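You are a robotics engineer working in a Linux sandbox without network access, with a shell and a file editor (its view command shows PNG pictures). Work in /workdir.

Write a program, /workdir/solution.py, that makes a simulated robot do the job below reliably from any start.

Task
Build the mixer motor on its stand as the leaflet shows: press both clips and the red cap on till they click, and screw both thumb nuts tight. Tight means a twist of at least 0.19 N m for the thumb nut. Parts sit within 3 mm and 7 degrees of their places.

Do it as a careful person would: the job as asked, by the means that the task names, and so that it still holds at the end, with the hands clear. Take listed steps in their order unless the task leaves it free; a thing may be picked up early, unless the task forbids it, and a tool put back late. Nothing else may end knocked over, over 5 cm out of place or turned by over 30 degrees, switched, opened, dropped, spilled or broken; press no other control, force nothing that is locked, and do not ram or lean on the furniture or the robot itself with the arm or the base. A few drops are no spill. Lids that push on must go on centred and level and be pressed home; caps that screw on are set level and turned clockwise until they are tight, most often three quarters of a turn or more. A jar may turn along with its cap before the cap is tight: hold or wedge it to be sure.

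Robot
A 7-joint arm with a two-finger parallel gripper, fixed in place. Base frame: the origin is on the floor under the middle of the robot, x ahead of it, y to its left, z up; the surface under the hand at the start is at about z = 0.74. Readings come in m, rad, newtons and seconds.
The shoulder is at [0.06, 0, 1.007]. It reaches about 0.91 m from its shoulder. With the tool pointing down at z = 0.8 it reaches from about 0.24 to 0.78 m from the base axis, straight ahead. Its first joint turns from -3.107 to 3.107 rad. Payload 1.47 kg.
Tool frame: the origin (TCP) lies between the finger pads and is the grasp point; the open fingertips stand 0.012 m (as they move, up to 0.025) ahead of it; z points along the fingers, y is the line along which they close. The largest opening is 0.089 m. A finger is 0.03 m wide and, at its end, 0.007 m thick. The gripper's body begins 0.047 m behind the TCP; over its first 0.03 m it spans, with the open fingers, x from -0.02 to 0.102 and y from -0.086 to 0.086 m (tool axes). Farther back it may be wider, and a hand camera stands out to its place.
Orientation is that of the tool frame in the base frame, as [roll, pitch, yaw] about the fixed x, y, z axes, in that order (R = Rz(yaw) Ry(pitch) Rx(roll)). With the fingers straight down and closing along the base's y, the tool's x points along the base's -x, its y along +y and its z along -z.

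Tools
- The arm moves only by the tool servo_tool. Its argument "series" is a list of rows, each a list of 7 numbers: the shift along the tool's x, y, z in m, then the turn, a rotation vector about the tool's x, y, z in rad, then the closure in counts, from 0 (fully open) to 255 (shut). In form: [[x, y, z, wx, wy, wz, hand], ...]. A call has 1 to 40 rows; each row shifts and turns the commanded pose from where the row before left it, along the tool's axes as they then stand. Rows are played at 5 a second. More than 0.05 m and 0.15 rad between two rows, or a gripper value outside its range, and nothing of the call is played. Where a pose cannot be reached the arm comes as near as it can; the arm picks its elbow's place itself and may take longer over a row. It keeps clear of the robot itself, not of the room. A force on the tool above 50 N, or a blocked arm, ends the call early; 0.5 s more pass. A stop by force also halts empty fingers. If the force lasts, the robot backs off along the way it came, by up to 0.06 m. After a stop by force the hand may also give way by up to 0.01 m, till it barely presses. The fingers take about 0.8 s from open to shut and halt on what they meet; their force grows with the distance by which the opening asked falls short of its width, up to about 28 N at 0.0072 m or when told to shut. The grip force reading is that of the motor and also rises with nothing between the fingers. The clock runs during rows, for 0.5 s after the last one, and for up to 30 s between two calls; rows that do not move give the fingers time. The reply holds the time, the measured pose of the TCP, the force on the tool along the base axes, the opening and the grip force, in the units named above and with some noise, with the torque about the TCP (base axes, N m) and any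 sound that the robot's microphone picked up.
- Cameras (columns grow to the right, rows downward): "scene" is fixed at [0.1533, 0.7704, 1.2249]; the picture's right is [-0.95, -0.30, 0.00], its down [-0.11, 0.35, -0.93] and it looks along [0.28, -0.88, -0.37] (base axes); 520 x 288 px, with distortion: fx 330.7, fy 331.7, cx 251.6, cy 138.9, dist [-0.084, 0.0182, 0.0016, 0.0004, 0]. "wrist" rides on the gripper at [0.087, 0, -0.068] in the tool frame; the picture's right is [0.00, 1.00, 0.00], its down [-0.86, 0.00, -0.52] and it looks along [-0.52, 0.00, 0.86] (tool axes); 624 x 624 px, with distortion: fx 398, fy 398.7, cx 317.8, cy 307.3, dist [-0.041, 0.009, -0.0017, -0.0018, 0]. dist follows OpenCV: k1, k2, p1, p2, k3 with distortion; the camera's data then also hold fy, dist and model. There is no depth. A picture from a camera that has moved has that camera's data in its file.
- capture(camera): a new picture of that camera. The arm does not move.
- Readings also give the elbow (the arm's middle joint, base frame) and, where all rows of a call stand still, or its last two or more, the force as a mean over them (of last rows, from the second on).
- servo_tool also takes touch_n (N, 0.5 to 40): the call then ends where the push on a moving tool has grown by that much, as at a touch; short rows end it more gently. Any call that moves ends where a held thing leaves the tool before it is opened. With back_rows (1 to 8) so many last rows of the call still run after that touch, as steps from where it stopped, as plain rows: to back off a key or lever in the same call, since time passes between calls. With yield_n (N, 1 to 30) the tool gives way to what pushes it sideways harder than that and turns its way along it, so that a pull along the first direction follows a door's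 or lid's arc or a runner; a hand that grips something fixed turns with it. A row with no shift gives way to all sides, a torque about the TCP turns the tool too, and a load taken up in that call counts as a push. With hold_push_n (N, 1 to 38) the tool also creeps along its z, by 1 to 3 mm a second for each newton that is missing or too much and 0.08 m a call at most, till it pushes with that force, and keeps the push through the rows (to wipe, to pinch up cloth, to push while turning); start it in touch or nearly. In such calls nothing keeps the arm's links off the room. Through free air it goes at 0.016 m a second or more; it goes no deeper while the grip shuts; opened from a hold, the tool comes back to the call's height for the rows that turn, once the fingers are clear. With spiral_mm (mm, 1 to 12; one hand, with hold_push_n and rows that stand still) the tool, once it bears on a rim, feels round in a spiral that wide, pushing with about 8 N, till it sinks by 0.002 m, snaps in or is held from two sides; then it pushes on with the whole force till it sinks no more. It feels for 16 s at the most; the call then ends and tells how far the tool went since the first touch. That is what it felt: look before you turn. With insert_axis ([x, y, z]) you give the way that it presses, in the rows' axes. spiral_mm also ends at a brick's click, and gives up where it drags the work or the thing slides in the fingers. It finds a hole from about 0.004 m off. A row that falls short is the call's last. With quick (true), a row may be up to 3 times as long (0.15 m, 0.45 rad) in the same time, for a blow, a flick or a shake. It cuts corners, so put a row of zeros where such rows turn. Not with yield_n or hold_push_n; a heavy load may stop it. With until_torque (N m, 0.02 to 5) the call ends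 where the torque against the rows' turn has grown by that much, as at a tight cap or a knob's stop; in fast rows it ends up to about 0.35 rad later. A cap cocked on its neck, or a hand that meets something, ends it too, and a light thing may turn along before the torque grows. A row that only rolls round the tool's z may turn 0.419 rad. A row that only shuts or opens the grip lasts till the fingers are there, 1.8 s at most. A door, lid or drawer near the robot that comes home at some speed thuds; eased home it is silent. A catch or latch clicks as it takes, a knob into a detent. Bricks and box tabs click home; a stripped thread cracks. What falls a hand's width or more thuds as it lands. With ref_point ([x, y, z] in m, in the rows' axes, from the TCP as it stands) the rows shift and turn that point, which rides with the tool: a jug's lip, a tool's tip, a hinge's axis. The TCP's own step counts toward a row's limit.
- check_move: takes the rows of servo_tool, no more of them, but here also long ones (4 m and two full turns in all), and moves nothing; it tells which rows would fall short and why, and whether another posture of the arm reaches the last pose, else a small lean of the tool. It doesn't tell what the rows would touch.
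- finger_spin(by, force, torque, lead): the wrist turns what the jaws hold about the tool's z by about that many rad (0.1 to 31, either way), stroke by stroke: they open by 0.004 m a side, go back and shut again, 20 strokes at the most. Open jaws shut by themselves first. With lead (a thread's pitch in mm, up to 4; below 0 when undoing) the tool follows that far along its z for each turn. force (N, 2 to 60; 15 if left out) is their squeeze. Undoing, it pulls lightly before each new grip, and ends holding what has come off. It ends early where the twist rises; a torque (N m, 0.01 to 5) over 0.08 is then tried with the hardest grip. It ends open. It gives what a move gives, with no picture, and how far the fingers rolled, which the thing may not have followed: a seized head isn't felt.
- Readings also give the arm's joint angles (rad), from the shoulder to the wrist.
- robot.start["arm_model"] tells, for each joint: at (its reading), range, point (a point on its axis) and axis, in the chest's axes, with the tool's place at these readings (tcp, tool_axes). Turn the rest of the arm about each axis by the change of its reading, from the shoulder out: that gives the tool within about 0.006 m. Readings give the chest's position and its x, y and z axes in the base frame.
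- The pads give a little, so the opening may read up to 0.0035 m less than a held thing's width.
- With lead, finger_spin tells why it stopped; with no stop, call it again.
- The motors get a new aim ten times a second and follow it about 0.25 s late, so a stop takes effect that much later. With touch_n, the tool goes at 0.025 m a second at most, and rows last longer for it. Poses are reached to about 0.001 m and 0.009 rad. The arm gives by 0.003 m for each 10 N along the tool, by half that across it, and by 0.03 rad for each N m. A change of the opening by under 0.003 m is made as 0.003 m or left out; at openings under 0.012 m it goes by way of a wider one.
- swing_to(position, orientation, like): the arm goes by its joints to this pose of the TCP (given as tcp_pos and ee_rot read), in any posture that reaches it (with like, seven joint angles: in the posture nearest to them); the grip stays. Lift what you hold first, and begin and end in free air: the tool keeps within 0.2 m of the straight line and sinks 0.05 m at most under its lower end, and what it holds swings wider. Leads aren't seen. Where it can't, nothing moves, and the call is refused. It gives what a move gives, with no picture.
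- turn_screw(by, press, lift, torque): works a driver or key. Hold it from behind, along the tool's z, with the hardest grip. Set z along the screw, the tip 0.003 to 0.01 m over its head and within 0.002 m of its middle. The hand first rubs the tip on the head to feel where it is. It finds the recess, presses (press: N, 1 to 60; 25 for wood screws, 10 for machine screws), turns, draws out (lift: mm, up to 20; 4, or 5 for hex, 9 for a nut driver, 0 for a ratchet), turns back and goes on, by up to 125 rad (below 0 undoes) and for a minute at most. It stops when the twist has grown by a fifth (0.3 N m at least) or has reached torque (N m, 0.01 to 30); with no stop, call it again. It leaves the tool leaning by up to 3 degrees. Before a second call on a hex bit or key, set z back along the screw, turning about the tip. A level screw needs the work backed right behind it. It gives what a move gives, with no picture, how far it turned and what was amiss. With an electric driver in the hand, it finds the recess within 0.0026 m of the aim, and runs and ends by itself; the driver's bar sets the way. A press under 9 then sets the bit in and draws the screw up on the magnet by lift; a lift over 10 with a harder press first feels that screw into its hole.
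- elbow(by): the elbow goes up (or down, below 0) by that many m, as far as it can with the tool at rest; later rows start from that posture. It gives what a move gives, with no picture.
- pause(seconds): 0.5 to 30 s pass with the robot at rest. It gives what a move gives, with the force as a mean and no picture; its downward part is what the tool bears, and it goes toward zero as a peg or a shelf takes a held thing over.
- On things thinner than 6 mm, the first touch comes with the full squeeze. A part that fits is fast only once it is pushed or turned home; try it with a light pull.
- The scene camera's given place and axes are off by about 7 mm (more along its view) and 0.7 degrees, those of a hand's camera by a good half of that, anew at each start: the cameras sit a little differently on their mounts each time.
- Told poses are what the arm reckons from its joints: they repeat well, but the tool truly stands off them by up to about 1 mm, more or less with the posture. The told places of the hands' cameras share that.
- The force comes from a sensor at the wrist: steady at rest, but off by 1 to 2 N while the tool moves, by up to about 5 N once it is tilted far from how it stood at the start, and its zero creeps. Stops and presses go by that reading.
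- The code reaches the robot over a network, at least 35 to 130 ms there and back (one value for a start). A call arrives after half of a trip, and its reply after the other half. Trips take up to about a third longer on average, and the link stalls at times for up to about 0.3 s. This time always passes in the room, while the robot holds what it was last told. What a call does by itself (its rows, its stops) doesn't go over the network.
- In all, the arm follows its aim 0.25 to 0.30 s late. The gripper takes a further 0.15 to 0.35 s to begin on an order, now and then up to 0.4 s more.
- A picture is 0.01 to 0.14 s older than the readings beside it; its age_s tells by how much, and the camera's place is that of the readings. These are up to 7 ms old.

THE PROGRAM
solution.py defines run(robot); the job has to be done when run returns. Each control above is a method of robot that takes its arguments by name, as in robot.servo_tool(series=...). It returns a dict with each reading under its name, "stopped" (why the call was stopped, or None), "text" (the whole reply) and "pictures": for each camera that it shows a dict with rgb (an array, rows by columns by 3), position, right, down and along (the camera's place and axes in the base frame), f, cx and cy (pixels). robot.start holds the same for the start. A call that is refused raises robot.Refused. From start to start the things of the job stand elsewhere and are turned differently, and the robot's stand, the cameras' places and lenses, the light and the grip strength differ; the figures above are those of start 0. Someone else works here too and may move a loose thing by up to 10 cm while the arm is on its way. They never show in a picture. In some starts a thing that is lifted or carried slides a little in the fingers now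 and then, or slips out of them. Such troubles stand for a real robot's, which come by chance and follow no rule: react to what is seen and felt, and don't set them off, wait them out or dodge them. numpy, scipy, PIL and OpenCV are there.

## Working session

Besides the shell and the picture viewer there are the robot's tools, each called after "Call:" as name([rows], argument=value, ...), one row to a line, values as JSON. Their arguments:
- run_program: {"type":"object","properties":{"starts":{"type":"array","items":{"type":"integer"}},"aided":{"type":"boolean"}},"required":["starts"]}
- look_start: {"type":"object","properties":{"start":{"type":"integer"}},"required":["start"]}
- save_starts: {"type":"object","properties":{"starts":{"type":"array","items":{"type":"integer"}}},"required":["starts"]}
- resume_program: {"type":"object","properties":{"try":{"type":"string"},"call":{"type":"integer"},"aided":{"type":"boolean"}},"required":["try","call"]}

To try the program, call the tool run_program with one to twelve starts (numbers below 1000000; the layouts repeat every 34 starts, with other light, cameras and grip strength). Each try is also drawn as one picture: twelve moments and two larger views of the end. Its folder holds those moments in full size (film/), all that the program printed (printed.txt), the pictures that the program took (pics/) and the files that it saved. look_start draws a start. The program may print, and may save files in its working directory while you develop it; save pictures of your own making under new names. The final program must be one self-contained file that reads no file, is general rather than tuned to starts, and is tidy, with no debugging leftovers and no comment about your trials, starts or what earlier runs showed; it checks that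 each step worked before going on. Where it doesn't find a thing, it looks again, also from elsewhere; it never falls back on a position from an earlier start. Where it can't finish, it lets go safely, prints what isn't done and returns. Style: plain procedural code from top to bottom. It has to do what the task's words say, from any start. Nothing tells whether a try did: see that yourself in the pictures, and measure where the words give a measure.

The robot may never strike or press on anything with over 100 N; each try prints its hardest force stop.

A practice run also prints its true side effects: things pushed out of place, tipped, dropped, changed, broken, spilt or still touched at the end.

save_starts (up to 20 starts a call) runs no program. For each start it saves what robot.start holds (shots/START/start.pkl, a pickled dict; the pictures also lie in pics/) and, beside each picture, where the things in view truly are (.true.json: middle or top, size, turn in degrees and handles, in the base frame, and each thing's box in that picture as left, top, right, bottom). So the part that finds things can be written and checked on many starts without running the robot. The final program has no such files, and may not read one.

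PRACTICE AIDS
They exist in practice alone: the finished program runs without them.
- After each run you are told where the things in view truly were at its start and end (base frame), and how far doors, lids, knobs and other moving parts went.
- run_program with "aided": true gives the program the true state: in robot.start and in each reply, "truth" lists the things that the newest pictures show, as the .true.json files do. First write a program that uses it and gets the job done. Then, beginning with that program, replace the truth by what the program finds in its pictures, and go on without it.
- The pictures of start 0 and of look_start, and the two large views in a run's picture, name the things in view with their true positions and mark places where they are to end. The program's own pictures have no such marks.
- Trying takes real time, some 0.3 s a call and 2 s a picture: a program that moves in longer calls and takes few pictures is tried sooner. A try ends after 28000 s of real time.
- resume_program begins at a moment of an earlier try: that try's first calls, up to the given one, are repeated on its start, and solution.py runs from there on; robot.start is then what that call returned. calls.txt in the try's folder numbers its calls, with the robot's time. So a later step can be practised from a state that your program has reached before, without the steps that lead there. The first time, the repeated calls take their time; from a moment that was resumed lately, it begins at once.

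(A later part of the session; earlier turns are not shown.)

```bash
cd /workdir && cat src/30_vision.py src/40_arm.py
```

```text
# ---------------------------------------------------------------- cameras and edge fitting

def make_view(picture):
    """A picture with its told camera pose and a copy prepared for finding edges."""
    axes = np.array([picture["right"], picture["down"], picture["along"]], float).T
    rgb = np.ascontiguousarray(picture["rgb"][..., :3], np.uint8)
    told = frame(np.array(picture["position"]) * 1000, Rotation.from_matrix(axes).as_matrix())
    return Record(rgb=rgb, told=told, pose=told, dist=np.array(picture.get("dist", [0] * 5), float),
                  focal=np.array([picture["f"], picture.get("fy", picture["f"])], float),
                  centre=np.array([picture["cx"], picture["cy"]], float),
                  tone=cv2.GaussianBlur(np.sqrt(rgb.astype(np.float32) + 12) * 20, (0, 0), 0.7), blockers=[], colours=None, fields={})


def project(view, points):
    C = (np.asarray(points, float) - view.pose[:3, 3]) @ view.pose[:3, :3]
    depth = np.maximum(C[..., 2], 1)
    x, y = np.clip(C[..., 0] / depth, -2, 2), np.clip(C[..., 1] / depth, -2, 2)
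    k1, k2, p1, p2, k3 = view.dist
    r = x * x + y * y
    grow = 1 + r * (k1 + r * (k2 + r * k3))
    bent = [x * grow + 2 * p1 * x * y + p2 * (r + 2 * x * x), y * grow + p1 * (r + 2 * y * y) + 2 * p2 * x * y]
    return np.stack(bent, -1) * view.focal + view.centre


def on_level(view, pixels, z):
    """Where the sight lines through pixels meet the level z."""
    K = np.array([[view.focal[0], 0, view.centre[0]], [0, view.focal[1], view.centre[1]], [0, 0, 1]])
    flat = cv2.undistortPoints(np.array(pixels, float).reshape(-1, 1, 2), K, view.dist)[:, 0]
    rays = np.c_[flat, np.ones(len(flat))] @ view.pose[:3, :3].T
    eye = view.pose[:3, 3]
    return eye + rays * ((z - eye[2]) / np.minimum(rays[:, 2], -1e-3))[:, None]


def in_picture(view, pixels, border=4):
    return np.all((pixels > border) & (pixels < np.array(view.rgb.shape[1::-1]) - 1 - border), -1)


def sample(image, pixels):
    flat = np.asarray(pixels, np.float32).reshape(-1, 2)
    padded = np.resize(flat, (-(-len(flat) // 1000) or 1, 1000, 2))
    values = cv2.remap(image, padded, None, cv2.INTER_LINEAR, borderMode=cv2.BORDER_REPLICATE)
    return values.reshape((-1,) + image.shape[2:])[:len(flat)].reshape(pixels.shape[:-1] + image.shape[2:])


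def unblocked(view, points):
    """Tells which points are in the picture and not behind the fingers or another known thing."""
    free = in_picture(view, project(view, points))
    for solids, T in view.blockers:
        back = inverse(T)
        free &= ~hidden(solids, apply(back, points), apply(back, view.pose[:3, 3]))
    return free


def seen_edges(model, T, view):
    """The model's edge points that the view shows, in the model's axes, with the edges' directions."""
    eye = apply(inverse(T), view.pose[:3, 3])
    sides = flanks(model.edged, eye, model.step)
    P, W = np.vstack([model.points, sides]), np.vstack([model.ways, np.tile(Z, (len(sides), 1))])
    keep = ~hidden(model.solids, P, eye) & (np.linalg.norm(np.cross(W, unit(eye - P)), axis=1) > 0.2)
    P, W = P[keep], W[keep]
    keep = unblocked(view, apply(T, P))
    return P[keep], W[keep]


def edge_pixels(view, T, P, W):
    pixels = project(view, apply(T, P))
    along = unit(project(view, apply(T, P + 0.2 * W)) - pixels)
    return pixels, along[:, ::-1] * [1, -1]


def nearest_edges(view, pixels, normals, reach):
    """Offset, along each normal, of the clearest edge near a pixel, and how sure that edge is."""
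    steps = np.arange(-reach - 1, reach + 1.01, 0.5)
    line = pixels[:, None] + normals[:, None] * steps[:, None]
    along = (normals[:, ::-1] * [1, -1])[:, None]
    profile = (sample(view.tone, line) + sample(view.tone, line + along) + sample(view.tone, line - along)) / 3
    slope = np.sqrt(((profile[:, 2:] - profile[:, :-2]) ** 2).mean(-1))
    left, middle, right, steps = slope[:, :-2], slope[:, 1:-1], slope[:, 2:], steps[2:-2]
    sure = middle ** 2 / (middle ** 2 + 5.0 ** 2) * ((middle >= left) & (middle > right))
    best = np.argmax(sure * middle ** 0.3 * np.exp(-0.8 * (steps / reach) ** 2), 1)
    rows = np.arange(len(best))
    a, b, c = left[rows, best], middle[rows, best], right[rows, best]
    return steps[best] + 0.25 * np.clip((a - c) / np.minimum(a - 2 * b + c, -1e-6), -1, 1), sure[rows, best]


def nudged(T, step):
    """T moved by a shift (mm) and a turn (degrees) about its own origin, both in base axes."""
    return frame(T[:3, 3] + step[:3], cv2.Rodrigues(np.radians(step[3:]))[0] @ T[:3, :3])


def edge_equations(view, T, P, W, reach):
    """How each edge pixel moves with the pose, how far it has to move, and its weight."""
    pixels, normals = edge_pixels(view, T, P, W)
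    offset, sure = nearest_edges(view, pixels, normals, reach)
    world = apply(T, P)
    by_shift = np.stack([((project(view, world + 0.1 * e) - pixels) * normals).sum(1) * 10 for e in np.eye(3)], 1)
    by_turn = np.radians(np.cross(world - T[:3, 3], by_shift))
    return np.c_[by_shift, by_turn], offset, sure


def fit(model, T, views, slack, reaches=(5, 4, 3, 2, 2), axes=None, pivot=(0, 0, 0)):
    """Moves the pose T till the model's edges lie on the pictures' edges.

    slack is the doubt in T: three shifts and three turns about the pivot, along `axes` if these are given.
    Returns the pose and the share of the edge points that found an edge.
    """
    both = np.kron(np.eye(2), np.eye(3) if axes is None else axes)
    prior = both @ np.diag(3 / np.maximum(np.array(slack, float), 1e-3) ** 2) @ both.T
    moved, match, edges = np.zeros(6), 0.0, []
    for turn, reach in enumerate(reaches):
        if turn % 2 == 0:
            edges = [(view, *seen_edges(model, T, view)) for view in views]
        found = [edge_equations(view, T @ frame(pivot), P - pivot, W, reach) for view, P, W in edges if len(P)]
        if not found:
            return T, 0.0
        J, offset, sure = (np.concatenate(column) for column in zip(*found))
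        step = np.zeros(6)
        for width in (0.6, 0.4, 0.3):
            weight = sure / (1 + ((offset - J @ step) / (width * reach)) ** 2) ** 2
            step = np.linalg.solve(J.T * weight @ J + prior, J.T * weight @ offset - prior @ moved)
        T, moved = nudged(T @ frame(pivot), step) @ inverse(frame(pivot)), moved + step
        match = np.sum(sure * np.exp(-0.5 * ((offset - J @ step) / 0.8) ** 2)) / (len(sure) + 5)
    return T, match


def edge_field(view, blur):
    """For each pixel, how clearly an edge runs there and (as a doubled angle) which way it faces."""
    if blur in view.fields:
        return view.fields[blur]
    gx, gy = (cv2.Sobel(view.tone, cv2.CV_32F, dx, 1 - dx, scale=0.125) for dx in (1, 0))
    xx, yy, xy = (gx * gx).mean(-1), (gy * gy).mean(-1), (gx * gy).mean(-1)
    field = cv2.GaussianBlur(np.dstack([xx - yy, 2 * xy]) / (xx + yy + 6.0 ** 2)[..., None], (0, 0), blur)
    return view.fields.setdefault(blur, field.view(np.complex64)[..., 0])


def sweep(model, poses, views, radius, spacing, blur=1.0, ways=(X, Y)):
    """Slides each pose along the given ways; gives its best place there, best first, as (score, pose)."""
    line = np.arange(-radius, radius + spacing / 2, spacing)
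    grid = np.array(list(itertools.product(line, repeat=len(ways)))) @ np.array(ways)
    grid = grid[np.linalg.norm(grid, axis=1) <= radius + 0.1]
    fields = [edge_field(view, blur) for view in views]
    found = []
    for T in poses:
        score, count = np.zeros(len(grid)), 20
        for view, field in zip(views, fields):
            P, W = seen_edges(model, T, view)
            if len(P) < 8:
                continue
            skip = len(P) // 120 + 1
            pixels, normals = edge_pixels(view, T, P[::skip], W[::skip])
            middle = apply(T, P.mean(0))
            at = np.rint(pixels + (project(view, middle + grid) - project(view, middle))[:, None]).astype(np.int32)
            values = field[at[..., 1].clip(0, field.shape[0] - 1), at[..., 0].clip(0, field.shape[1] - 1)]
            score += skip * (values @ (normals[:, 0] - 1j * normals[:, 1]).astype(np.complex64) ** 2).real
            count += len(P)
        found.append((score.max() / count, shifted(T, grid[score.argmax()])))
    return sorted(found, key=lambda pair: -pair[0])


def plan_view(view, image, low, high, z, cell):
    """The picture laid flat on the level z, and the place of each of its cells."""
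    x, y = np.meshgrid(np.arange(low[0], high[0], cell), np.arange(low[1], high[1], cell))
    places = np.dstack([x, y, z + 0 * x])
    pixels = project(view, places)
    return sample(image, pixels), places, in_picture(view, pixels)


def find_stand(view, shoulder):
    """Finds the stand by its bright disc, then by all of its edges."""
    x, y = np.meshgrid(np.arange(-42, 43, 2.0), np.arange(-42, 43, 2.0))
    r = np.hypot(x, y)
    disc, round_it = (r > 16) & (r < 30), (r > 34) & (r < 42)
    kernel = (disc / disc.sum() - round_it / round_it.sum()).astype(np.float32)
    below = view.pose[:2, 3]
    flat, places, valid = plan_view(view, view.tone.min(-1), below - 500, below + 500, 20, 2.0)
    glow = cv2.filter2D(flat, -1, kernel) * cv2.erode(valid.astype(np.uint8), np.ones((45, 45)))
    peaks = (glow == cv2.dilate(glow, np.ones((25, 25)))) & (glow > 10)
    best = (None, 0.0)
    for place in places[peaks][np.argsort(-glow[peaks])[:6]]:
        poses = [frame(place - 20 * Z, rot(Z, heading(place - shoulder) - 90 + yaw)) for yaw in range(-90, 90, 3)]
        T = sweep(STAND, poses, [view], 6, 1.5)[0][1]
        best = max(best, fit(STAND, T, [view], (5, 5, 2, 0, 0, 4), (3, 3, 2, 2)), key=lambda pair: pair[1])
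    return best


# ---------------------------------------------------------------- the arm's kinematics

def forward(job, joints):
    """The tool's pose on the bench, the Jacobian, and a point and the direction of each joint's axis."""
    arm, T = job.arm, job.from_base @ job.arm.chest
    points, axes = np.zeros((7, 3)), np.zeros((7, 3))
    for i in range(7):
        points[i], axes[i] = T[:3, :3] @ arm.points[i] + T[:3, 3], T[:3, :3] @ arm.axes[i]
        R = cv2.Rodrigues(arm.axes[i] * (joints[i] - arm.at[i]))[0]
        T = T @ frame(arm.points[i] - R @ arm.points[i], R)
    T = T @ arm.tool
    return T, np.vstack([np.cross(axes, T[:3, 3] - points).T, 250 * axes.T]), points, axes


def posture(job, T, near=None):
    """Joint angles with the elbow up that put the tool at T, or None if it is out of comfortable reach.

    With near, they are those that the arm comes to from that posture.
    """
    based = inverse(job.from_base) @ T
    out = based[:3, 3] - 245 * based[:3, 2] - job.arm.chest[:3, 3] - job.arm.points[1]
    if np.linalg.norm(out) > 735:
        return None
    upright = turn_onto(based[:3, 2], -Z) @ based[:3, :3]
    roll = (heading(out) - heading(upright[:, 0]) + 180) % 360 - 180
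    joints = np.array([np.radians(heading(out)), 0.3, 0, 1.9, 0, 0.9, np.radians(roll)] if near is None else near)
    low, high = job.arm.limits.T + [[0.12], [-0.12]]
    low[3], high[3] = 0.5, 2.9
    for _ in range(30):
        now, J, _, _ = forward(job, joints)
        error = np.r_[T[:3, 3] - now[:3, 3], 250 * cv2.Rodrigues(T[:3, :3] @ now[:3, :3].T)[0][:, 0]]
        if np.linalg.norm(error) < 0.5:
            return joints if abs(joints[6]) < (2.8 if near is None else 2.95) else None
        J[:, 2] = 0
        step = np.linalg.solve(J.T @ J + 100 * np.eye(7), J.T @ error)
        joints = joints + step * min(1, 0.5 / np.abs(step).max())
        if near is None and abs(joints[4]) > 1.75:
            joints[4:] = joints[4] - np.sign(joints[4]) * np.pi, -joints[5], joints[6] + np.pi
        joints[:6] = np.clip(joints, low, high)[:6]
        joints[6] = (joints[6] + np.pi) % (2 * np.pi) - np.pi if near is None else joints[6]
    return None


def shoulder_place(job):
    return apply(job.from_base @ job.arm.chest, job.arm.points[1])


def shoulder_way(job, point):
    """The level direction from the shoulder to a point."""
    return unit((point - shoulder_place(job)) * (1, 1, 0))


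def forearm_points(job, joints):
    """Middles of the balls, FOREARM in radius, that enclose the wrist and the forearm."""
    T, _, points, axes = forward(job, joints)
    wrist, flange = points[5], apply(T, (0, 0, -215))
    return np.array([flange, (flange + wrist) / 2, wrist + 25 * axes[5], wrist - 25 * axes[5]]
                    + [wrist - length * axes[4] for length in (50, 100, 170, 250)])


# ---------------------------------------------------------------- the map of what stands on the bench

MAP_LOW, MAP_SIZE = np.array([-700.0, -420.0]), (1400, 760)
FOREARM = 56


@functools.lru_cache(None)
def outer_points(solids, step):
    return skin_points(solids, step)


@functools.lru_cache(None)
def hand_points(opening):
    """Points on the fingers, and on the rest of the hand."""
    pads = skin_points(fingers(opening), 2.5)
    return pads.astype(np.float32), np.vstack([skin_points(linkage(opening), 5), outer_points(tuple(BODY), 6)]).astype(np.float32)


def add_to_map(heights, solids, T):
    P = apply(T, outer_points(tuple(solids), 1.0))
    at = np.rint(P[:, :2] - MAP_LOW).astype(int).clip(0, np.array(MAP_SIZE) - 1)
    np.maximum.at(heights, (at[:, 0], at[:, 1]), P[:, 2].astype(np.float32))


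def fixture_map(job):
    """Heights, in cells of 1 mm, of the stand, the board, the leaflet, the wall and the next benches."""
    heights = np.zeros(MAP_SIZE, np.float32)
    face = [box(-210, 210, -5, 300, -1, 0), box(-210, 210, 299, 300, -65, 0)]
    for solids, T in ((STAND.solids, np.eye(4)), (BOARD.solids, job.board), (face, job.leaflet)):
        add_to_map(heights, solids, T)
    heights = cv2.morphologyEx(heights, cv2.MORPH_CLOSE, np.ones((3, 3)))
    x, y = MAP_LOW[0] + np.arange(MAP_SIZE[0]), MAP_LOW[1] + np.arange(MAP_SIZE[1])
    heights[np.ix_(np.abs(x) > MAT_HIGH[0] + 70, y > MAT_LOW[1])] = 90
    heights[np.ix_(np.abs(x) > MAT_HIGH[0] + 70, y > 90)] = 280
    heights[:, y > MAT_HIGH[1]] = 2000
    return heights


def widened(heights, by):
    """The map with everything grown sideways."""
    if by > 12:
        coarse = widened(cv2.dilate(heights, np.ones((5, 5)))[2::5, 2::5], round(by / 5))
        return np.repeat(np.repeat(coarse, 5, 0), 5, 1)
    return cv2.dilate(heights, cv2.getStructuringElement(cv2.MORPH_ELLIPSE, (2 * by + 1, 2 * by + 1)))


def obstacles(job, without=(), extra=(), over=None):
    """A map of everything but the given parts, or another map with more on it.

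    Called with a margin, the result gives the heights grown sideways by that.
    """
    heights = (over(0) if over else job.floor).copy()
    loose = [p for p in job.parts if not over and p.pose is not None and not any(p is q for q in without)]
    for solids, T in [(p.kind.model.solids, p.pose) for p in loose] + list(extra):
        add_to_map(heights, solids, T)
    return functools.lru_cache(None)(functools.partial(widened, heights))


def height_over(heights, points):
    """The least height of the points over the map (along the last axis but one)."""
    i = (points[..., 0] - (MAP_LOW[0] - 0.5)).astype(np.int32).clip(0, MAP_SIZE[0] - 1)
    j = (points[..., 1] - (MAP_LOW[1] - 0.5)).astype(np.int32).clip(0, MAP_SIZE[1] - 1)
    return (points[..., 2] - heights[i, j]).min(-1)


def arm_room(job, ground, joints):
    return height_over(ground(FOREARM), forearm_points(job, joints)) - FOREARM


# ---------------------------------------------------------------- moving

def say(job, *words):  #dev
    print(f"[{getattr(job.robot, 'n', 0)} {job.time:.0f}s]", *[np.round(w, 2) if isinstance(w, (float, np.ndarray)) else w for w in words], flush=True)  #dev


def give_up(why):
    """Breaks off the present attempt."""
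    raise RuntimeError(why)


def note(job, reply):
    job.reply = reply
    if "tcp_pos" in reply:
        R = Rotation.from_euler("xyz", reply["ee_rot"]).as_matrix()
        job.tool = job.from_base @ frame(np.array(reply["tcp_pos"]) * 1000, R)
        job.opening = reply["grip_width"] * 1000
        job.time = reply["time_s"]  #dev
        job.joints = np.array(reply["joint angles"])
        job.clicked |= any(word in str(reply.get("heard")) for word in ("snap", "click"))
        if job.held and (abs(job.opening - job.width) > 2.5 or "left the tool" in str(reply["stopped"])):
            job.aim = job.tool
            give_up(f"the {job.held.kind.name} has slipped")
    return reply


def counts_for(opening):
    return int(np.clip(round(255 - opening * 2.85), 0, 255))


def rows_to(job, start, goal, stride):
    turn = rotvec(start[:3, :3].T @ goal[:3, :3])
    shift = goal[:3, 3] - start[:3, 3]
    n = int(max(np.linalg.norm(shift) / stride, np.linalg.norm(turn) / 0.14)) + 1
    return [[*((start[:3, :3] @ cv2.Rodrigues(turn * i / n)[0]).T @ shift / n / 1000).tolist(),
             *(turn / n).tolist(), job.closure] for i in range(n)]


def glide(job, *goals, stride=45.0, settle=0, **options):
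    """Moves the tool through the goals on straight lines. Tells whether it got there without a stop."""
    rows = [row for start, goal in zip((job.aim,) + goals, goals) for row in rows_to(job, start, goal, stride)]
    rows += [[0.0] * 6 + [job.closure]] * settle
    for first in range(0, len(rows), 40):
        if note(job, job.robot.servo_tool(series=rows[first:first + 40], **options))["stopped"]:
            line = unit(goals[-1][:3, 3] - job.aim[:3, 3])
            on_line = shifted(job.aim, line * (line @ (job.tool[:3, 3] - job.aim[:3, 3])))
            near = np.linalg.norm(on_line[:3, 3] - job.tool[:3, 3]) < 2 and angle_of(inverse(on_line) @ job.tool) < 1
            job.aim = on_line if near else job.tool
            return False
    job.aim = goals[-1]
    return True


def set_fingers(job, opening):
    job.closure = counts_for(opening)
    note(job, job.robot.servo_tool(series=[[0.0] * 6 + [job.closure]]))


def swing(job, T, joints):
    based = inverse(job.from_base) @ T
    try:
        reply = job.robot.swing_to(position=(based[:3, 3] / 1000).tolist(), like=joints.tolist(),
                                   orientation=Rotation.from_matrix(based[:3, :3]).as_euler("xyz").tolist())
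    except job.robot.Refused:
        way = np.linspace(job.joints, joints, 3 + int(np.abs(joints - job.joints).max() * 5))[1:-1]
        return move_to(job, *[forward(job, q)[0] for q in way], T)
    job.aim = job.tool if note(job, reply)["stopped"] else T
    if reply["stopped"]:
        give_up(f"a swing was stopped: {reply['stopped']}")


def load_points(job):
    """Points on the hand and on what it holds, in the tool's axes."""
    points = [p[::3] for opening in (job.opening, (255 - job.closure) / 2.85) for p in hand_points(round(opening))]
    if job.held:
        points.append(apply(job.in_hand, outer_points(tuple(job.held.kind.model.solids), 4)))
    return np.vstack(points)


def line_room(heights, points, start, end):
    """The least height of the points over the map as the tool shifts from one pose to another."""
    return height_over(heights, apply(start, points) + np.linspace(0, end[:3, 3] - start[:3, 3], 14)[:, None]).min()


def raised(job, T, joints, z, ground, points):
    """T lifted to the height z, and drawn toward the shoulder as far as it takes to stay in reach."""
    inward = -shoulder_way(job, T[:3, 3])
    for pull in (0, 10, 20, 35, 55, 80, 120, -20, -50):
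        high = shifted(T, max(z - T[2, 3], 0) * Z + pull * inward)
        there = posture(job, high, joints)
        if there is not None and (not pull or line_room(ground(3), points, T, high) > 2):
            return high, there
    return None, None


def move_to(job, *goals, **options):
    """Glides through free air."""
    if not glide(job, *goals, **options):
        give_up(job.reply["stopped"])
    if np.linalg.norm(job.tool[:3, 3] - job.aim[:3, 3]) > 1.7 or angle_of(inverse(job.aim) @ job.tool) > 1.5:
        say(job, "resync", job.tool[:3, 3] - job.aim[:3, 3], angle_of(inverse(job.aim) @ job.tool))  #dev
        job.aim = job.tool


def travel(job, goal):
    """Brings the tool to a pose in free air: up, across by the joints, and down."""
    ground, points = obstacles(job, [job.held]), load_points(job)
    tallest = max([p.kind.top for p in job.parts if not p.fitted and p is not job.held] + [40])
    if angle_of(inverse(job.aim) @ goal) < 3 and np.linalg.norm(goal[:3, 3] - job.aim[:3, 3]) < 170:
        start, high = (shifted(T, (max(job.aim[2, 3], goal[2, 3]) - T[2, 3]) * Z) for T in (job.aim, goal))
        if line_room(ground(10), points, job.aim, goal) > 10:
            return move_to(job, goal)
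        if line_room(ground(6), points, start, high) > 6 and all(posture(job, T, job.joints) is not None for T in (start, high)):
            return move_to(job, start, high, goal)
    last = posture(job, goal)
    if last is None:
        give_up("a pose is out of reach")
    over = [tallest + 15 - (points @ T[2, :3]).min() for T in (job.aim, goal)]
    for z, least in itertools.chain(itertools.product(range(0, 500, 20), [over]), itertools.product(range(0, 500, 20), [(0, 0)])):
        high, joints = raised(job, goal, last, max(z, least[1]), ground, points)
        start, first = raised(job, job.aim, job.joints, max(z, least[0]), ground, points)
        if start is None and job.aim[2, 3] > z:
            start, first = job.aim, job.joints
        if high is None or start is None:
            continue
        way = np.linspace(first, joints, 6 + int(np.abs(joints - first).max() * 14))
        if all(height_over(ground(10), apply(forward(job, q)[0], points)) > 12 and arm_room(job, ground, q) > 5 for q in way):
            break
    else:
        give_up("no free way for the arm")
    if np.linalg.norm(start[:3, 3] - job.aim[:3, 3]) > 0.1:
        move_to(job, start)
    swing(job, high, joints)
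    if np.linalg.norm(goal[:3, 3] - high[:3, 3]) > 0.1:
        move_to(job, goal)
```

```bash
cd /workdir && cat src/45_find.py src/50_look.py
```

```text
# ---------------------------------------------------------------- finding the parts in pictures

# Hues as the logarithms of red and of blue over green, counted from the hue of the mat.
HUES = {"ground": [(-0.02, -0.02), (0.01, 0.01), (0.1, -0.08), (0.2, -0.12), (0.29, -0.15), (0.33, -0.24)],
        "light": [(0.12, 0.09), (0.13, 0.02), (0.1, 0.18), (0.2, 0.08)],
        "brown": [(0.32, 0.02), (0.42, -0.04), (0.52, -0.13)],
        "copper": [(0.55, -0.3), (0.7, -0.55), (0.8, -0.8)],
        "brass": [(0.14, -0.3), (0.15, -0.55), (0.35, -0.6), (0.5, -1.0)],
        "red": [(0.75, 0.02), (1.0, -0.05)],
        "blue": [(-0.02, 0.33), (-0.2, 0.3), (-0.25, 0.55)],
        "dark": []}
COLOURS = list(HUES)
SURE, LIKELY = 0.54, 0.42


def mat_colour(views):
    x, y = np.meshgrid(np.arange(-100, 420, 10), np.arange(-190, 80, 10))
    P = np.c_[x.ravel(), y.ravel(), 0 * x.ravel()]
    return np.median(np.vstack([sample(v.rgb, project(v, P)[unblocked(v, P)]) for v in views]), 0)


def colour_map(job, view):
    """The number of each pixel's colour."""
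    if view.colours is None:
        level = np.log((cv2.GaussianBlur(view.rgb.astype(np.float32), (0, 0), 0.9) + 10) / (job.mat + 10).astype(np.float32))
        red, blue = level[..., 0] - level[..., 1], level[..., 2] - level[..., 1]
        line = np.arange(-128, 128) / 100
        table = np.argmin([np.min([np.hypot(line[:, None] - u, line - v) for u, v in hues], 0)
                           for hues in HUES.values() if hues], 0).astype(np.uint8)
        view.colours = table[tuple((hue * 100 + 128.5).clip(0, 255).astype(np.uint8) for hue in (red, blue))]
        grey = view.colours == COLOURS.index("light")
        black = (view.colours == COLOURS.index("ground")) & (level[..., 1] < -0.9) & (red < 0.2)
        view.colours[black | grey & (level[..., 1] < -0.15)] = COLOURS.index("dark")
    return view.colours


def coloured(numbers, names):
    return np.isin(np.arange(len(COLOURS)), [COLOURS.index(name) for name in names])[numbers]


def hull_of(solid):
    """Points whose hull encloses a solid."""
    kind, (a, b, c, d, z0, z1) = solid
    if kind == "box":
        along = [np.linspace(low, high, int((high - low) / 40) + 2) for low, high in ((a, b), (c, d), (z0, z1))]
        return np.array(list(itertools.product(*along)))
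    return np.array([(a + c * np.cos(t), b + c * np.sin(t), z) for t in np.arange(16) * np.pi / 8 for z in (z0, z1)])


def known_things(job, view, without):
    """All that is known to stand in the view, apart from the flat ground, as solids with their poses."""
    stand = [LABEL] + ([] if any(q is STAND for q in without) else STAND.solids[1:])
    return (view.hand + [(stand, np.eye(4)), (BOARD.solids[1:], job.board), (LEAFLET, job.leaflet)]
            + [(p.kind.model.solids, view.tool @ job.in_hand if p is job.held else p.pose)
               for p in job.parts if p.pose is not None and not any(p is q for q in without)])


def aimed(job, view, centre, radius, without=()):
    """A copy of the view whose blockers are the known solids near its line of sight to a ball."""
    eye, near = view.pose[:3, 3], []
    share = np.linspace(0.1, 1.6, 61)
    along, room = eye + share[:, None] * (centre - eye), radius * share + 0.013 * np.linalg.norm(centre - eye)
    for solids, T in known_things(job, view, without):
        near.append(([s for s in solids if np.any(distance_to([s], apply(inverse(T), along)) < room)], T))
    colour_map(job, view)
    return Record(**{**vars(view), "blockers": [pair for pair in near if pair[0]]})


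def best_views(job, views, centre, radius, without=(), most=3):
    """The nearest views that show a ball well."""
    ball = centre + 0.6 * radius * np.vstack([np.eye(3), -np.eye(3)[:2], np.zeros((2, 3))])
    shown = [aimed(job, v, centre, 1.3 * radius + 8, without) for v in views if in_picture(v, project(v, centre), 12)]
    worth = [unblocked(v, ball).mean() ** 2 / np.linalg.norm(v.pose[:3, 3] - centre) * (unblocked(v, ball).mean() > 0.4) for v in shown]
    return [shown[i] for i in np.argsort(worth)[::-1][:most] if worth[i] > 0]


def overlap(kind, T, views):
    """How well the part's outline covers the pixels of its colours there: from 0 to 1."""
    centre, back, both, either, telling = middle_of(kind, T), inverse(T), 0, 20, 0
    u, v = np.meshgrid(*[np.linspace(-1, 1, 35)] * 2)
    disc = np.dstack([u, v])[np.hypot(u, v) <= 1] * (kind.radius + 3)
    for view in views:
        eye = view.pose[:3, 3]
        P = centre + disc @ turn_onto(Z, centre - eye)[:, :2].T
        P = P[unblocked(view, P)]
        inside = hidden(kind.model.solids, apply(back, P + unit(P - eye) * kind.radius), apply(back, eye))
        ground = eye + (P - eye) * (eye[2] / np.maximum(eye[2] - P[:, 2:], 1))
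        plain = np.all((ground[:, :2] > MAT_LOW + 3) & (ground[:, :2] < MAT_HIGH - 3), 1) & unblocked(view, ground)
        at = np.rint(project(view, P)).astype(int)
        numbers = view.colours[at[:, 1], at[:, 0]]
        painted = coloured(numbers, kind.colours)
        counted = plain | inside & (kind.colours[0] not in ("dark", "light", "blue"))
        both += np.sum(painted & inside & counted)
        either += np.sum((painted | inside) & counted) + 0.2 * np.sum(inside & ~counted)
        telling += np.sum(coloured(numbers, kind.colours[:1]) & inside)
    return both / either * min(telling / (0.06 * either), 1)


def likely_spots(job, kind, views, without=()):
    """Places where the views agree on a patch of the part's telling colour, the clearest first."""
    names, radius, heights = kind.spot
    cell = 2.0 if radius < 15 else 4.0
    x, y = np.meshgrid(*(np.arange(low - 20, high + 20, cell) for low, high in zip(MAT_LOW, MAT_HIGH)))
    level = job.floor[(x - MAP_LOW[0]).astype(int), (y - MAP_LOW[1]).astype(int)]
    line = np.arange(-round(1.7 * radius / cell), round(1.7 * radius / cell) + 1) * cell
    r = np.hypot(line[:, None], line)
    inner, outer = ((part / part.sum()).astype(np.float32) for part in (r <= radius, (r > 1.25 * radius) & (r <= line[-1])))
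    paints = []
    for view in views:
        paint = np.dstack([coloured(colour_map(job, view), names.split()), np.ones(view.rgb.shape[:2])]).astype(np.float32)
        for solids, T in known_things(job, view, without):
            for solid in solids if solids is not LEAFLET or kind.top < 100 else ():
                corners = np.maximum(apply(T, hull_of(solid)), (-np.inf, -np.inf, 0))
                corners = corners[(corners - view.pose[:3, 3]) @ view.pose[:3, 2] > 10]
                if len(corners):
                    cv2.fillConvexPoly(paint, cv2.convexHull(np.rint(project(view, corners)).astype(np.int32)), (0, 0))
        paints.append(paint)
    found = []
    for height in heights:
        places = np.dstack([x, y, np.where(level < 13, level, 0) + height]).astype(np.float32)
        total = np.zeros(x.shape + (2,), np.float32)
        for view, paint in zip(views, paints):
            pixels = project(view, places)
            total += sample(paint, pixels) * in_picture(view, pixels)[..., None]
        within, round_it = cv2.filter2D(total, -1, inner), cv2.filter2D(total, -1, outer)
        glow = within[..., 0] / (within[..., 1] + 0.5) - round_it[..., 0] / (round_it[..., 1] + 0.2)
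        glow[(level > places[..., 2]) | (np.abs(x) > MAT_HIGH[0] + 5) | (y < MAT_LOW[1] - 5)] = 0
        peaks = (glow == cv2.dilate(glow, (r <= radius + 4).astype(np.uint8))) & (glow > 0.06)
        found += zip(glow[peaks], places[peaks].astype(float))
    spots = []
    for _, place in sorted(found, key=lambda pair: -pair[0]):
        if all(np.linalg.norm((place - other)[:2]) > radius for other in spots):
            spots.append(place)
    return spots


def laid(job, kind, R, place):
    """The part turned by R, with its anchor over a place, lowered onto the fixtures."""
    T = frame(place - R @ kind.anchor, R)
    return shifted(T, -height_over(job.floor, apply(T, kind.skin)) * Z)


def lying_turns(kind, tilts):
    """The different ways in which a part may be turned, as it lies flat or is tilted from that."""
    step = np.clip(170 / kind.radius, 4, 15)
    kept, marks = kind.turns.setdefault(tilts, []), np.zeros((0, 3, 3))
    if kept:
        return kept
    for tilt, up in itertools.product(tilts, kind.rests[:1 if any(tilts) and kind.radius > 25 else None]):
        for side, yaw in itertools.product(range(0, 360, 15) if tilt else (0,), np.arange(0, 360, 15 if tilt else step)):
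            R = rot(rot(Z, side) @ X, tilt) @ rot(Z, yaw) @ turn_onto(up, Z)
            alike = marks[:, :, 2] @ R[:, 2] if kind.round else (np.einsum("nij,ij->n", marks, R) - 1) / 2
            if not np.any(alike > np.cos(np.radians((1.2 * step + 3 if kind.round else 24) if tilt else 0.9 * step))):
                kept.append(R)
                marks = np.concatenate([marks, [R @ S[:3, :3] for S in kind.same]])
    return kept


def settled(job, kind, T, views):
    """Fits a part near the pose T, lying flat if it nearly does. Gives a score from 0 to 1, and the pose."""
    T, match = fit(kind.model, T, views, (3, 3, 2, 12, 12, 12), (4, 3, 3, 2, 2, 2), pivot=kind.middle)
    results = [(np.sqrt(match * overlap(kind, T, views)) - 0.03, T)]
    for up, S in itertools.product(kind.rests, kind.same):
        up = S[:3, :3] @ up
        if kind.round:
            up = rot(Z, heading(T[2, :3])) @ np.array([np.hypot(up[0], up[1]), 0, up[2]])
        if between(T[:3, :3] @ up, Z) < 12:
            flat = laid(job, kind, turn_onto(T[:3, :3] @ up, Z) @ T[:3, :3], apply(T, kind.anchor))
            flat, match = fit(kind.model, flat, views, (2, 2, 0.5, 0, 0, 8), (3, 2, 2), pivot=kind.middle)
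            results.append((np.sqrt(match * overlap(kind, flat, views)), flat))
            break
    return max(results, key=lambda pair: pair[0])


def pose_near(job, kind, place, views, turns, radius):
    """The best of the given turns for a part near a place, as (score, pose)."""
    poses = [laid(job, kind, R, place) for R in turns]
    poses = [T for T in poses if apply(T, kind.skin)[:, 2].min() < 23]
    tried = sweep(kind.model, poses, views, radius, 1.0 if radius < 10 else 1.5, 1.2)[:12]
    tried = sorted(tried, key=lambda pair: -pair[0] - overlap(kind, pair[1], views))
    best = []
    for _, T in tried:
        if len(best) < 3 and all(difference(kind, T, other)[1] > 20 for other in best):
            best.append(T)
    return max([settled(job, kind, T, views) for T in best] + [(0.0, None)], key=lambda pair: pair[0])


def find_fixture(model, near, views, spread):
    """Finds the board or the leaflet round its usual place by its outline."""
    shown = sorted(views, key=lambda view: -len(seen_edges(model, near, view)[0]))[:4]
    poses = [frame(near[:3, 3] + (x, y, 0), rot(Z, yaw) @ near[:3, :3]) for yaw in np.arange(-7.5, 8, 1.5)
             for x in range(-spread, spread + 1, 25) for y in (-25, 0, 25)]
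    fits = [fit(model, T, shown, (5, 5, 0.5, 0, 0, 2)) for _, T in sweep(model, poses, shown, 18, 2, 1.5)[:4]]
    return max(fits, key=lambda pair: pair[1])[0]


def best_pose(job, part, place, views, radius):
    """The part's pose near a place: lying flat, or else leaning on something. Gives (score, pose)."""
    kind = part.kind
    shown = best_views(job, views, place, kind.radius, [part])
    if not shown:
        return 0.0, None
    best = pose_near(job, kind, place, shown, lying_turns(kind, (0,)), radius)
    i, j = (place[:2] - MAP_LOW).astype(int)
    reach = int(kind.radius + 4)
    uneven = np.ptp(job.floor[i - reach:i + reach, j - reach:j + reach]) > 2
    if (best[0] > 0.25 or kind is ARMATURE) and best[0] < (0.8 if uneven else SURE):
        best = max(best, pose_near(job, kind, place, shown, lying_turns(kind, (22, 43)), radius), key=lambda pair: pair[0])
    return best


def stands_free(job, part, T):
    """Tells whether a part at T would be neither in nor under another known part."""
    others = [(p.kind, p.pose) for p in job.parts if p.pose is not None and p is not part and p is not job.held]
    mine = apply(T, part.kind.skin[::3])
    return all(np.linalg.norm(middle_of(part.kind, T) - middle_of(kind, other)) > 0.4 * min(kind.radius, part.kind.radius)
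               and np.mean(hidden(kind.model.solids, apply(inverse(other), mine), apply(inverse(other), T[:3, 3] + 9999 * Z))) < 0.3
               for kind, other in others)


def find_parts(job, views, least):
    """Looks in the views for all parts whose place is not known. Gives the places that fell short of the least score."""
    doubtful = []
    for kind in KINDS:
        missing = [part for part in job.parts if part.kind is kind and part.pose is None]
        found = []
        for place in likely_spots(job, kind, views)[:len(missing) + 4] if missing else ():
            found.append(best_pose(job, missing[0], place, views, 0.3 * kind.spot[1] + 5))
            if sum(score > SURE for score, _ in found) >= len(missing):
                break
        if missing: say(job, "find", kind.name, np.array([score for score, _ in found]), [middle_of(kind, T).round().tolist() for s, T in found if s > 0.4])  #dev
        for score, T in sorted(found, key=lambda pair: -pair[0])[:len(missing) + 1]:
            if missing and score > 0.25 and stands_free(job, missing[0], T):
                if score > least:
                    missing.pop(0).pose = T
                else:
                    doubtful.append(middle_of(kind, T))
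    return doubtful


def forget_moved(job, views):
    """Forgets the place of each loose part that the views should show there, but don't."""
    for part in job.parts:
        if part.pose is not None and not part.fitted and part is not job.held:
            shown = best_views(job, views, middle_of(part.kind, part.pose), part.kind.radius, [part])
            if shown and settled(job, part.kind, sweep(part.kind.model, [part.pose], shown, 2, 1)[0][1], shown)[0] < 0.3:
                say(job, "forget", part.kind.name)  #dev
                part.pose = None


# ---------------------------------------------------------------- looking at the bench

def place_view(job, view):
    """Sets the camera's pose on the bench, and where the hand hides the view."""
    view.pose = job.from_base @ view.told @ job.mount_error
    view.tool = job.from_base @ view.told @ inverse(job.mount)
    view.blockers = view.hand = [(fingers(view.opening - 0.6) + linkage(view.opening) + BODY[:1], view.tool)]
    return view


def look(job):
    view = make_view(job.robot.capture(camera="wrist")["pictures"]["wrist"])
    view.opening = job.opening
    job.mounts.append(inverse(job.tool) @ job.from_base @ view.told)
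    if not job.calibrated:
        job.mount = frame(np.mean(job.mounts, 0)[:3, 3], Rotation.from_matrix(np.array(job.mounts)[:, :3, :3]).mean().as_matrix())
    place_view(job, view)
    job.robot.keep(view)  #dev
    return view


def view_pose(job, target, distance, facing, lean):
    """The tool's pose that has the target in the middle of the picture.

    The camera stands off the tool toward the heading `facing`; lean swings the fingers that way.
    """
    R = rot(Z, facing + 180) @ rot(Y, lean) @ DOWN
    return frame(target - R @ (job.mount[:3, 3] + distance * job.mount[:3, 2]), R)


def look_from(job, poses):
    """Takes a picture from the first of these poses that is free and in reach. Gives it in a list, or none."""
    ground, points = obstacles(job, [job.held]), load_points(job)
    for T in poses:
        joints = posture(job, T)
        if joints is not None and arm_room(job, ground, joints) > 10 and height_over(ground(10), apply(T, points)) > 20:
            travel(job, T)
            return [look(job)]
    return []


def look_at(job, target, distance, turns=(0,), leans=(31,)):
    outward = heading(shoulder_way(job, target))
    return look_from(job, (view_pose(job, target, distance + farther, outward + turn, lean)
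                           for farther, lean, turn in itertools.product((0, 40, 90), leans, turns)))


def rebase(job, T, views):
    """Makes the pose T the origin of the bench axes."""
    back = inverse(T)
    job.from_base, job.aim, job.tool = back @ job.from_base, back @ job.aim, back @ job.tool
    for view in views:
        place_view(job, view)


def locate_stand(job):
    """Looks down on the bench from high up, ever farther to the sides, till the stand is found."""
    shoulder = shoulder_place(job) * (1, 1, 0)
    ahead = heading(job.tool[:3, 3] - shoulder)
    glide(job, shifted(job.aim, max(390 - job.aim[2, 3], 0) * Z))
    for height, aside in itertools.product((500, 440), (0, -40, 40, -80, 80)):
        T = view_pose(job, shoulder + 500 * rot(Z, ahead + aside) @ X, height, ahead + aside, 31)
        swing(job, T, posture(job, T))
        view = look(job)
        stand, match = find_stand(view, shoulder)
        if match > 0.45:
            rebase(job, stand, [view])
            return view
    give_up("the stand was not found")


def pad_edges(job, views):
    """Where the tip and the far edge of each open pad show: their middles on the hand, pixels and normals."""
    y, z = views[0].opening / 2 + 0.4, tip_ahead(views[0].opening)
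    camera = Record(**{**vars(views[0]), "pose": job.mount @ job.mount_error})
    tone, steps, found = np.mean([view.tone for view in views], (0, 3)), np.arange(-14, 14, 0.25), []
    for k, (a, b) in itertools.product(SIDES, [((10, y, z - 1.8), (-10, y, z - 1.8)), ((-14.9, y, z - 6), (-14.9, y, z - 30))]):
        P = np.linspace(a, b, 13) * (1, k, 1)
        pixels, normals = edge_pixels(camera, np.eye(4), P, k * unit(P[0] - P[1]))
        profile = sample(tone, pixels[:, None] + normals[:, None] * steps[:, None]).mean(0)
        found.append((P[6], pixels[6] + normals[6] * steps[2 + np.argmax(profile[4:] - profile[:-4])], normals[6]))
    return camera, *map(np.array, zip(*found))


def calibrate(job, views, with_pads):
    """Finds how the wrist camera truly sits, together with the stand's place, from views of the stand."""
    seen, marks = [], STAND.points[::12]
    for view in views:
        if in_picture(view, project(view, (0, 0, 20)), 60):
            T = sweep(STAND, [frame(R=rot(Z, yaw)) for yaw in (-2, 0, 2)], [view], 4 if with_pads else 12, 1.0)[0][1]
            T, match = fit(STAND, T, [view], (5, 5, 4, 1, 1, 2), (4, 3, 2, 2))
            if match > 0.4:
                seen.append((view, project(view, apply(T, marks))))
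    if len(seen) < 3:
        give_up("too few good views of the stand")
    camera, pads, pixels, normals = pad_edges(job, views)

    def misses(x):
        error, stand = nudged(np.eye(4), x[:6]), nudged(np.eye(4), np.r_[x[6:9], 0, 0, x[9]])
        camera.pose = job.mount @ error
        out = [x[:6] / (4, 4, 4, 0.5, 0.5, 0.5), [x[10]]]
        out += [((project(camera, pads) - pixels) * normals).sum(1) * with_pads] * 40
        for view, wanted in seen:
            view.pose = job.from_base @ view.told @ error
            out.append((project(view, apply(stand, marks * (1 + x[10] / 100))) - wanted).ravel())
        return np.concatenate(out)

    x = least_squares(misses, np.zeros(11), loss="soft_l1", f_scale=0.4).x
    job.mount_error, job.calibrated = nudged(np.eye(4), x[:6]), True
    rebase(job, nudged(np.eye(4), np.r_[x[6:9], 0, 0, x[9]]), views)


def stand_views(job):
    return [view for turns, lean in (((0,), 0), ((115, 95), 5), ((-115, -95), 5))
            for view in look_at(job, 50 * Z, 250, turns, (lean, 15))]


def bench_views(job):
    """Pictures from above that cover the mat."""
    spots = [(-290, -130), (-300, 100), (-60, 0), (280, 90), (280, -130), (0, -150)]
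    return [view for x, y in spots for view in look_at(job, np.array([x, y, 0.0]), 300, (0,), (22, 10, 35, 0, 45))]


def begin(robot):
    model = robot.start["arm_model"]
    chest = frame(np.array(robot.start["chest position"]) * 1000)
    arm = Record(chest=chest, at=np.array(model["at"]), limits=np.array(model["range"]),
                 points=np.array(model["point"]) * 1000, axes=unit(np.array(model["axis"])),
                 tool=frame(np.array(model["tcp"]) * 1000,
                            Rotation.from_matrix(np.array(model["tool_axes"]).T).as_matrix()))
    job = Record(robot=robot, arm=arm, from_base=frame(-MAT_HEIGHT * Z), closure=0, held=None, parts=[], lost_at=[], clicked=False,
                 board=BOARD_NEAR, leaflet=LEAFLET_NEAR, mount_error=np.eye(4), calibrated=False)
    note(job, robot.start)
    job.aim = job.tool
    job.mount = inverse(job.tool) @ job.from_base @ make_view(robot.start["pictures"]["wrist"]).told
    job.mounts = [job.mount]
    job.floor = fixture_map(job)
    return job


def views_round(job, place, distance):
    """Two pictures of a place from different sides."""
    return [view for turns in ((25, 0, 60), (-70, -40, 100)) for view in look_at(job, place, distance, turns, (15, 25, 0, 40))]


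def all_found(job):
    return all(part.pose is not None for part in job.parts)


def find_all(job, views, least):
    """Finds the parts that the views show clearly, then takes a closer look at what is in doubt."""
    doubtful = find_parts(job, views, SURE)
    if doubtful:
        for place in doubtful[:6]:
            views += views_round(job, place, 190)
        find_parts(job, views, least)


def find_fixtures(job, views):
    job.board = find_fixture(BOARD, job.board, views, 25)
    job.leaflet = find_fixture(LEAFLET_FOOT, job.leaflet, views, 75)
    job.floor = fixture_map(job)


def search(job, kind):
    """Looks for lost parts: where one was lost, then all over the bench, then closer and from other sides."""
    set_fingers(job, 90)
    near = [view for place in job.lost_at for view in views_round(job, place, 260)]
    job.lost_at = []
    if near:
        forget_moved(job, near)
        find_all(job, near, SURE)
    if all_found(job) or not near and not missing(job, kind):
        return
    views = bench_views(job)
    find_fixtures(job, views)
    forget_moved(job, views)
    find_all(job, views, SURE - 0.06)
    for turns, spots in (((70, 40, 0), itertools.product((-340, -170, 0, 170, 340), (-130, 30))),
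                         ((-70, -40, 0), [(-320, 200), (-230, 220), (-250, -50), (-80, 30), (80, 30), (250, -50), (270, 220), (350, 200)])):
        if missing(job, kind):
            views += [view for x, y in spots for view in look_at(job, np.array([x, y, 0.0]), 230, turns, (15, 30, 0, 45))]
            find_all(job, views, LIKELY)


def missing(job, kind):
    """Tells whether no loose part of a kind has a known place."""
    return not any(p.kind is kind and not p.fitted and p.pose is not None for p in job.parts)


def survey(job):
    """Finds the stand, the board, the leaflet and the parts."""
    views = [locate_stand(job)] + stand_views(job)
    bench = bench_views(job)
    views += bench
    for with_pads in (False, True):
        calibrate(job, views, with_pads)
    job.mat = mat_colour(bench)
    find_fixtures(job, views)
    job.parts = [Record(kind=kind, pose=None, fitted=False, doubts=0, moves=0) for kind in KINDS for _ in range(kind.count)]
    find_all(job, views, SURE - 0.06)
```

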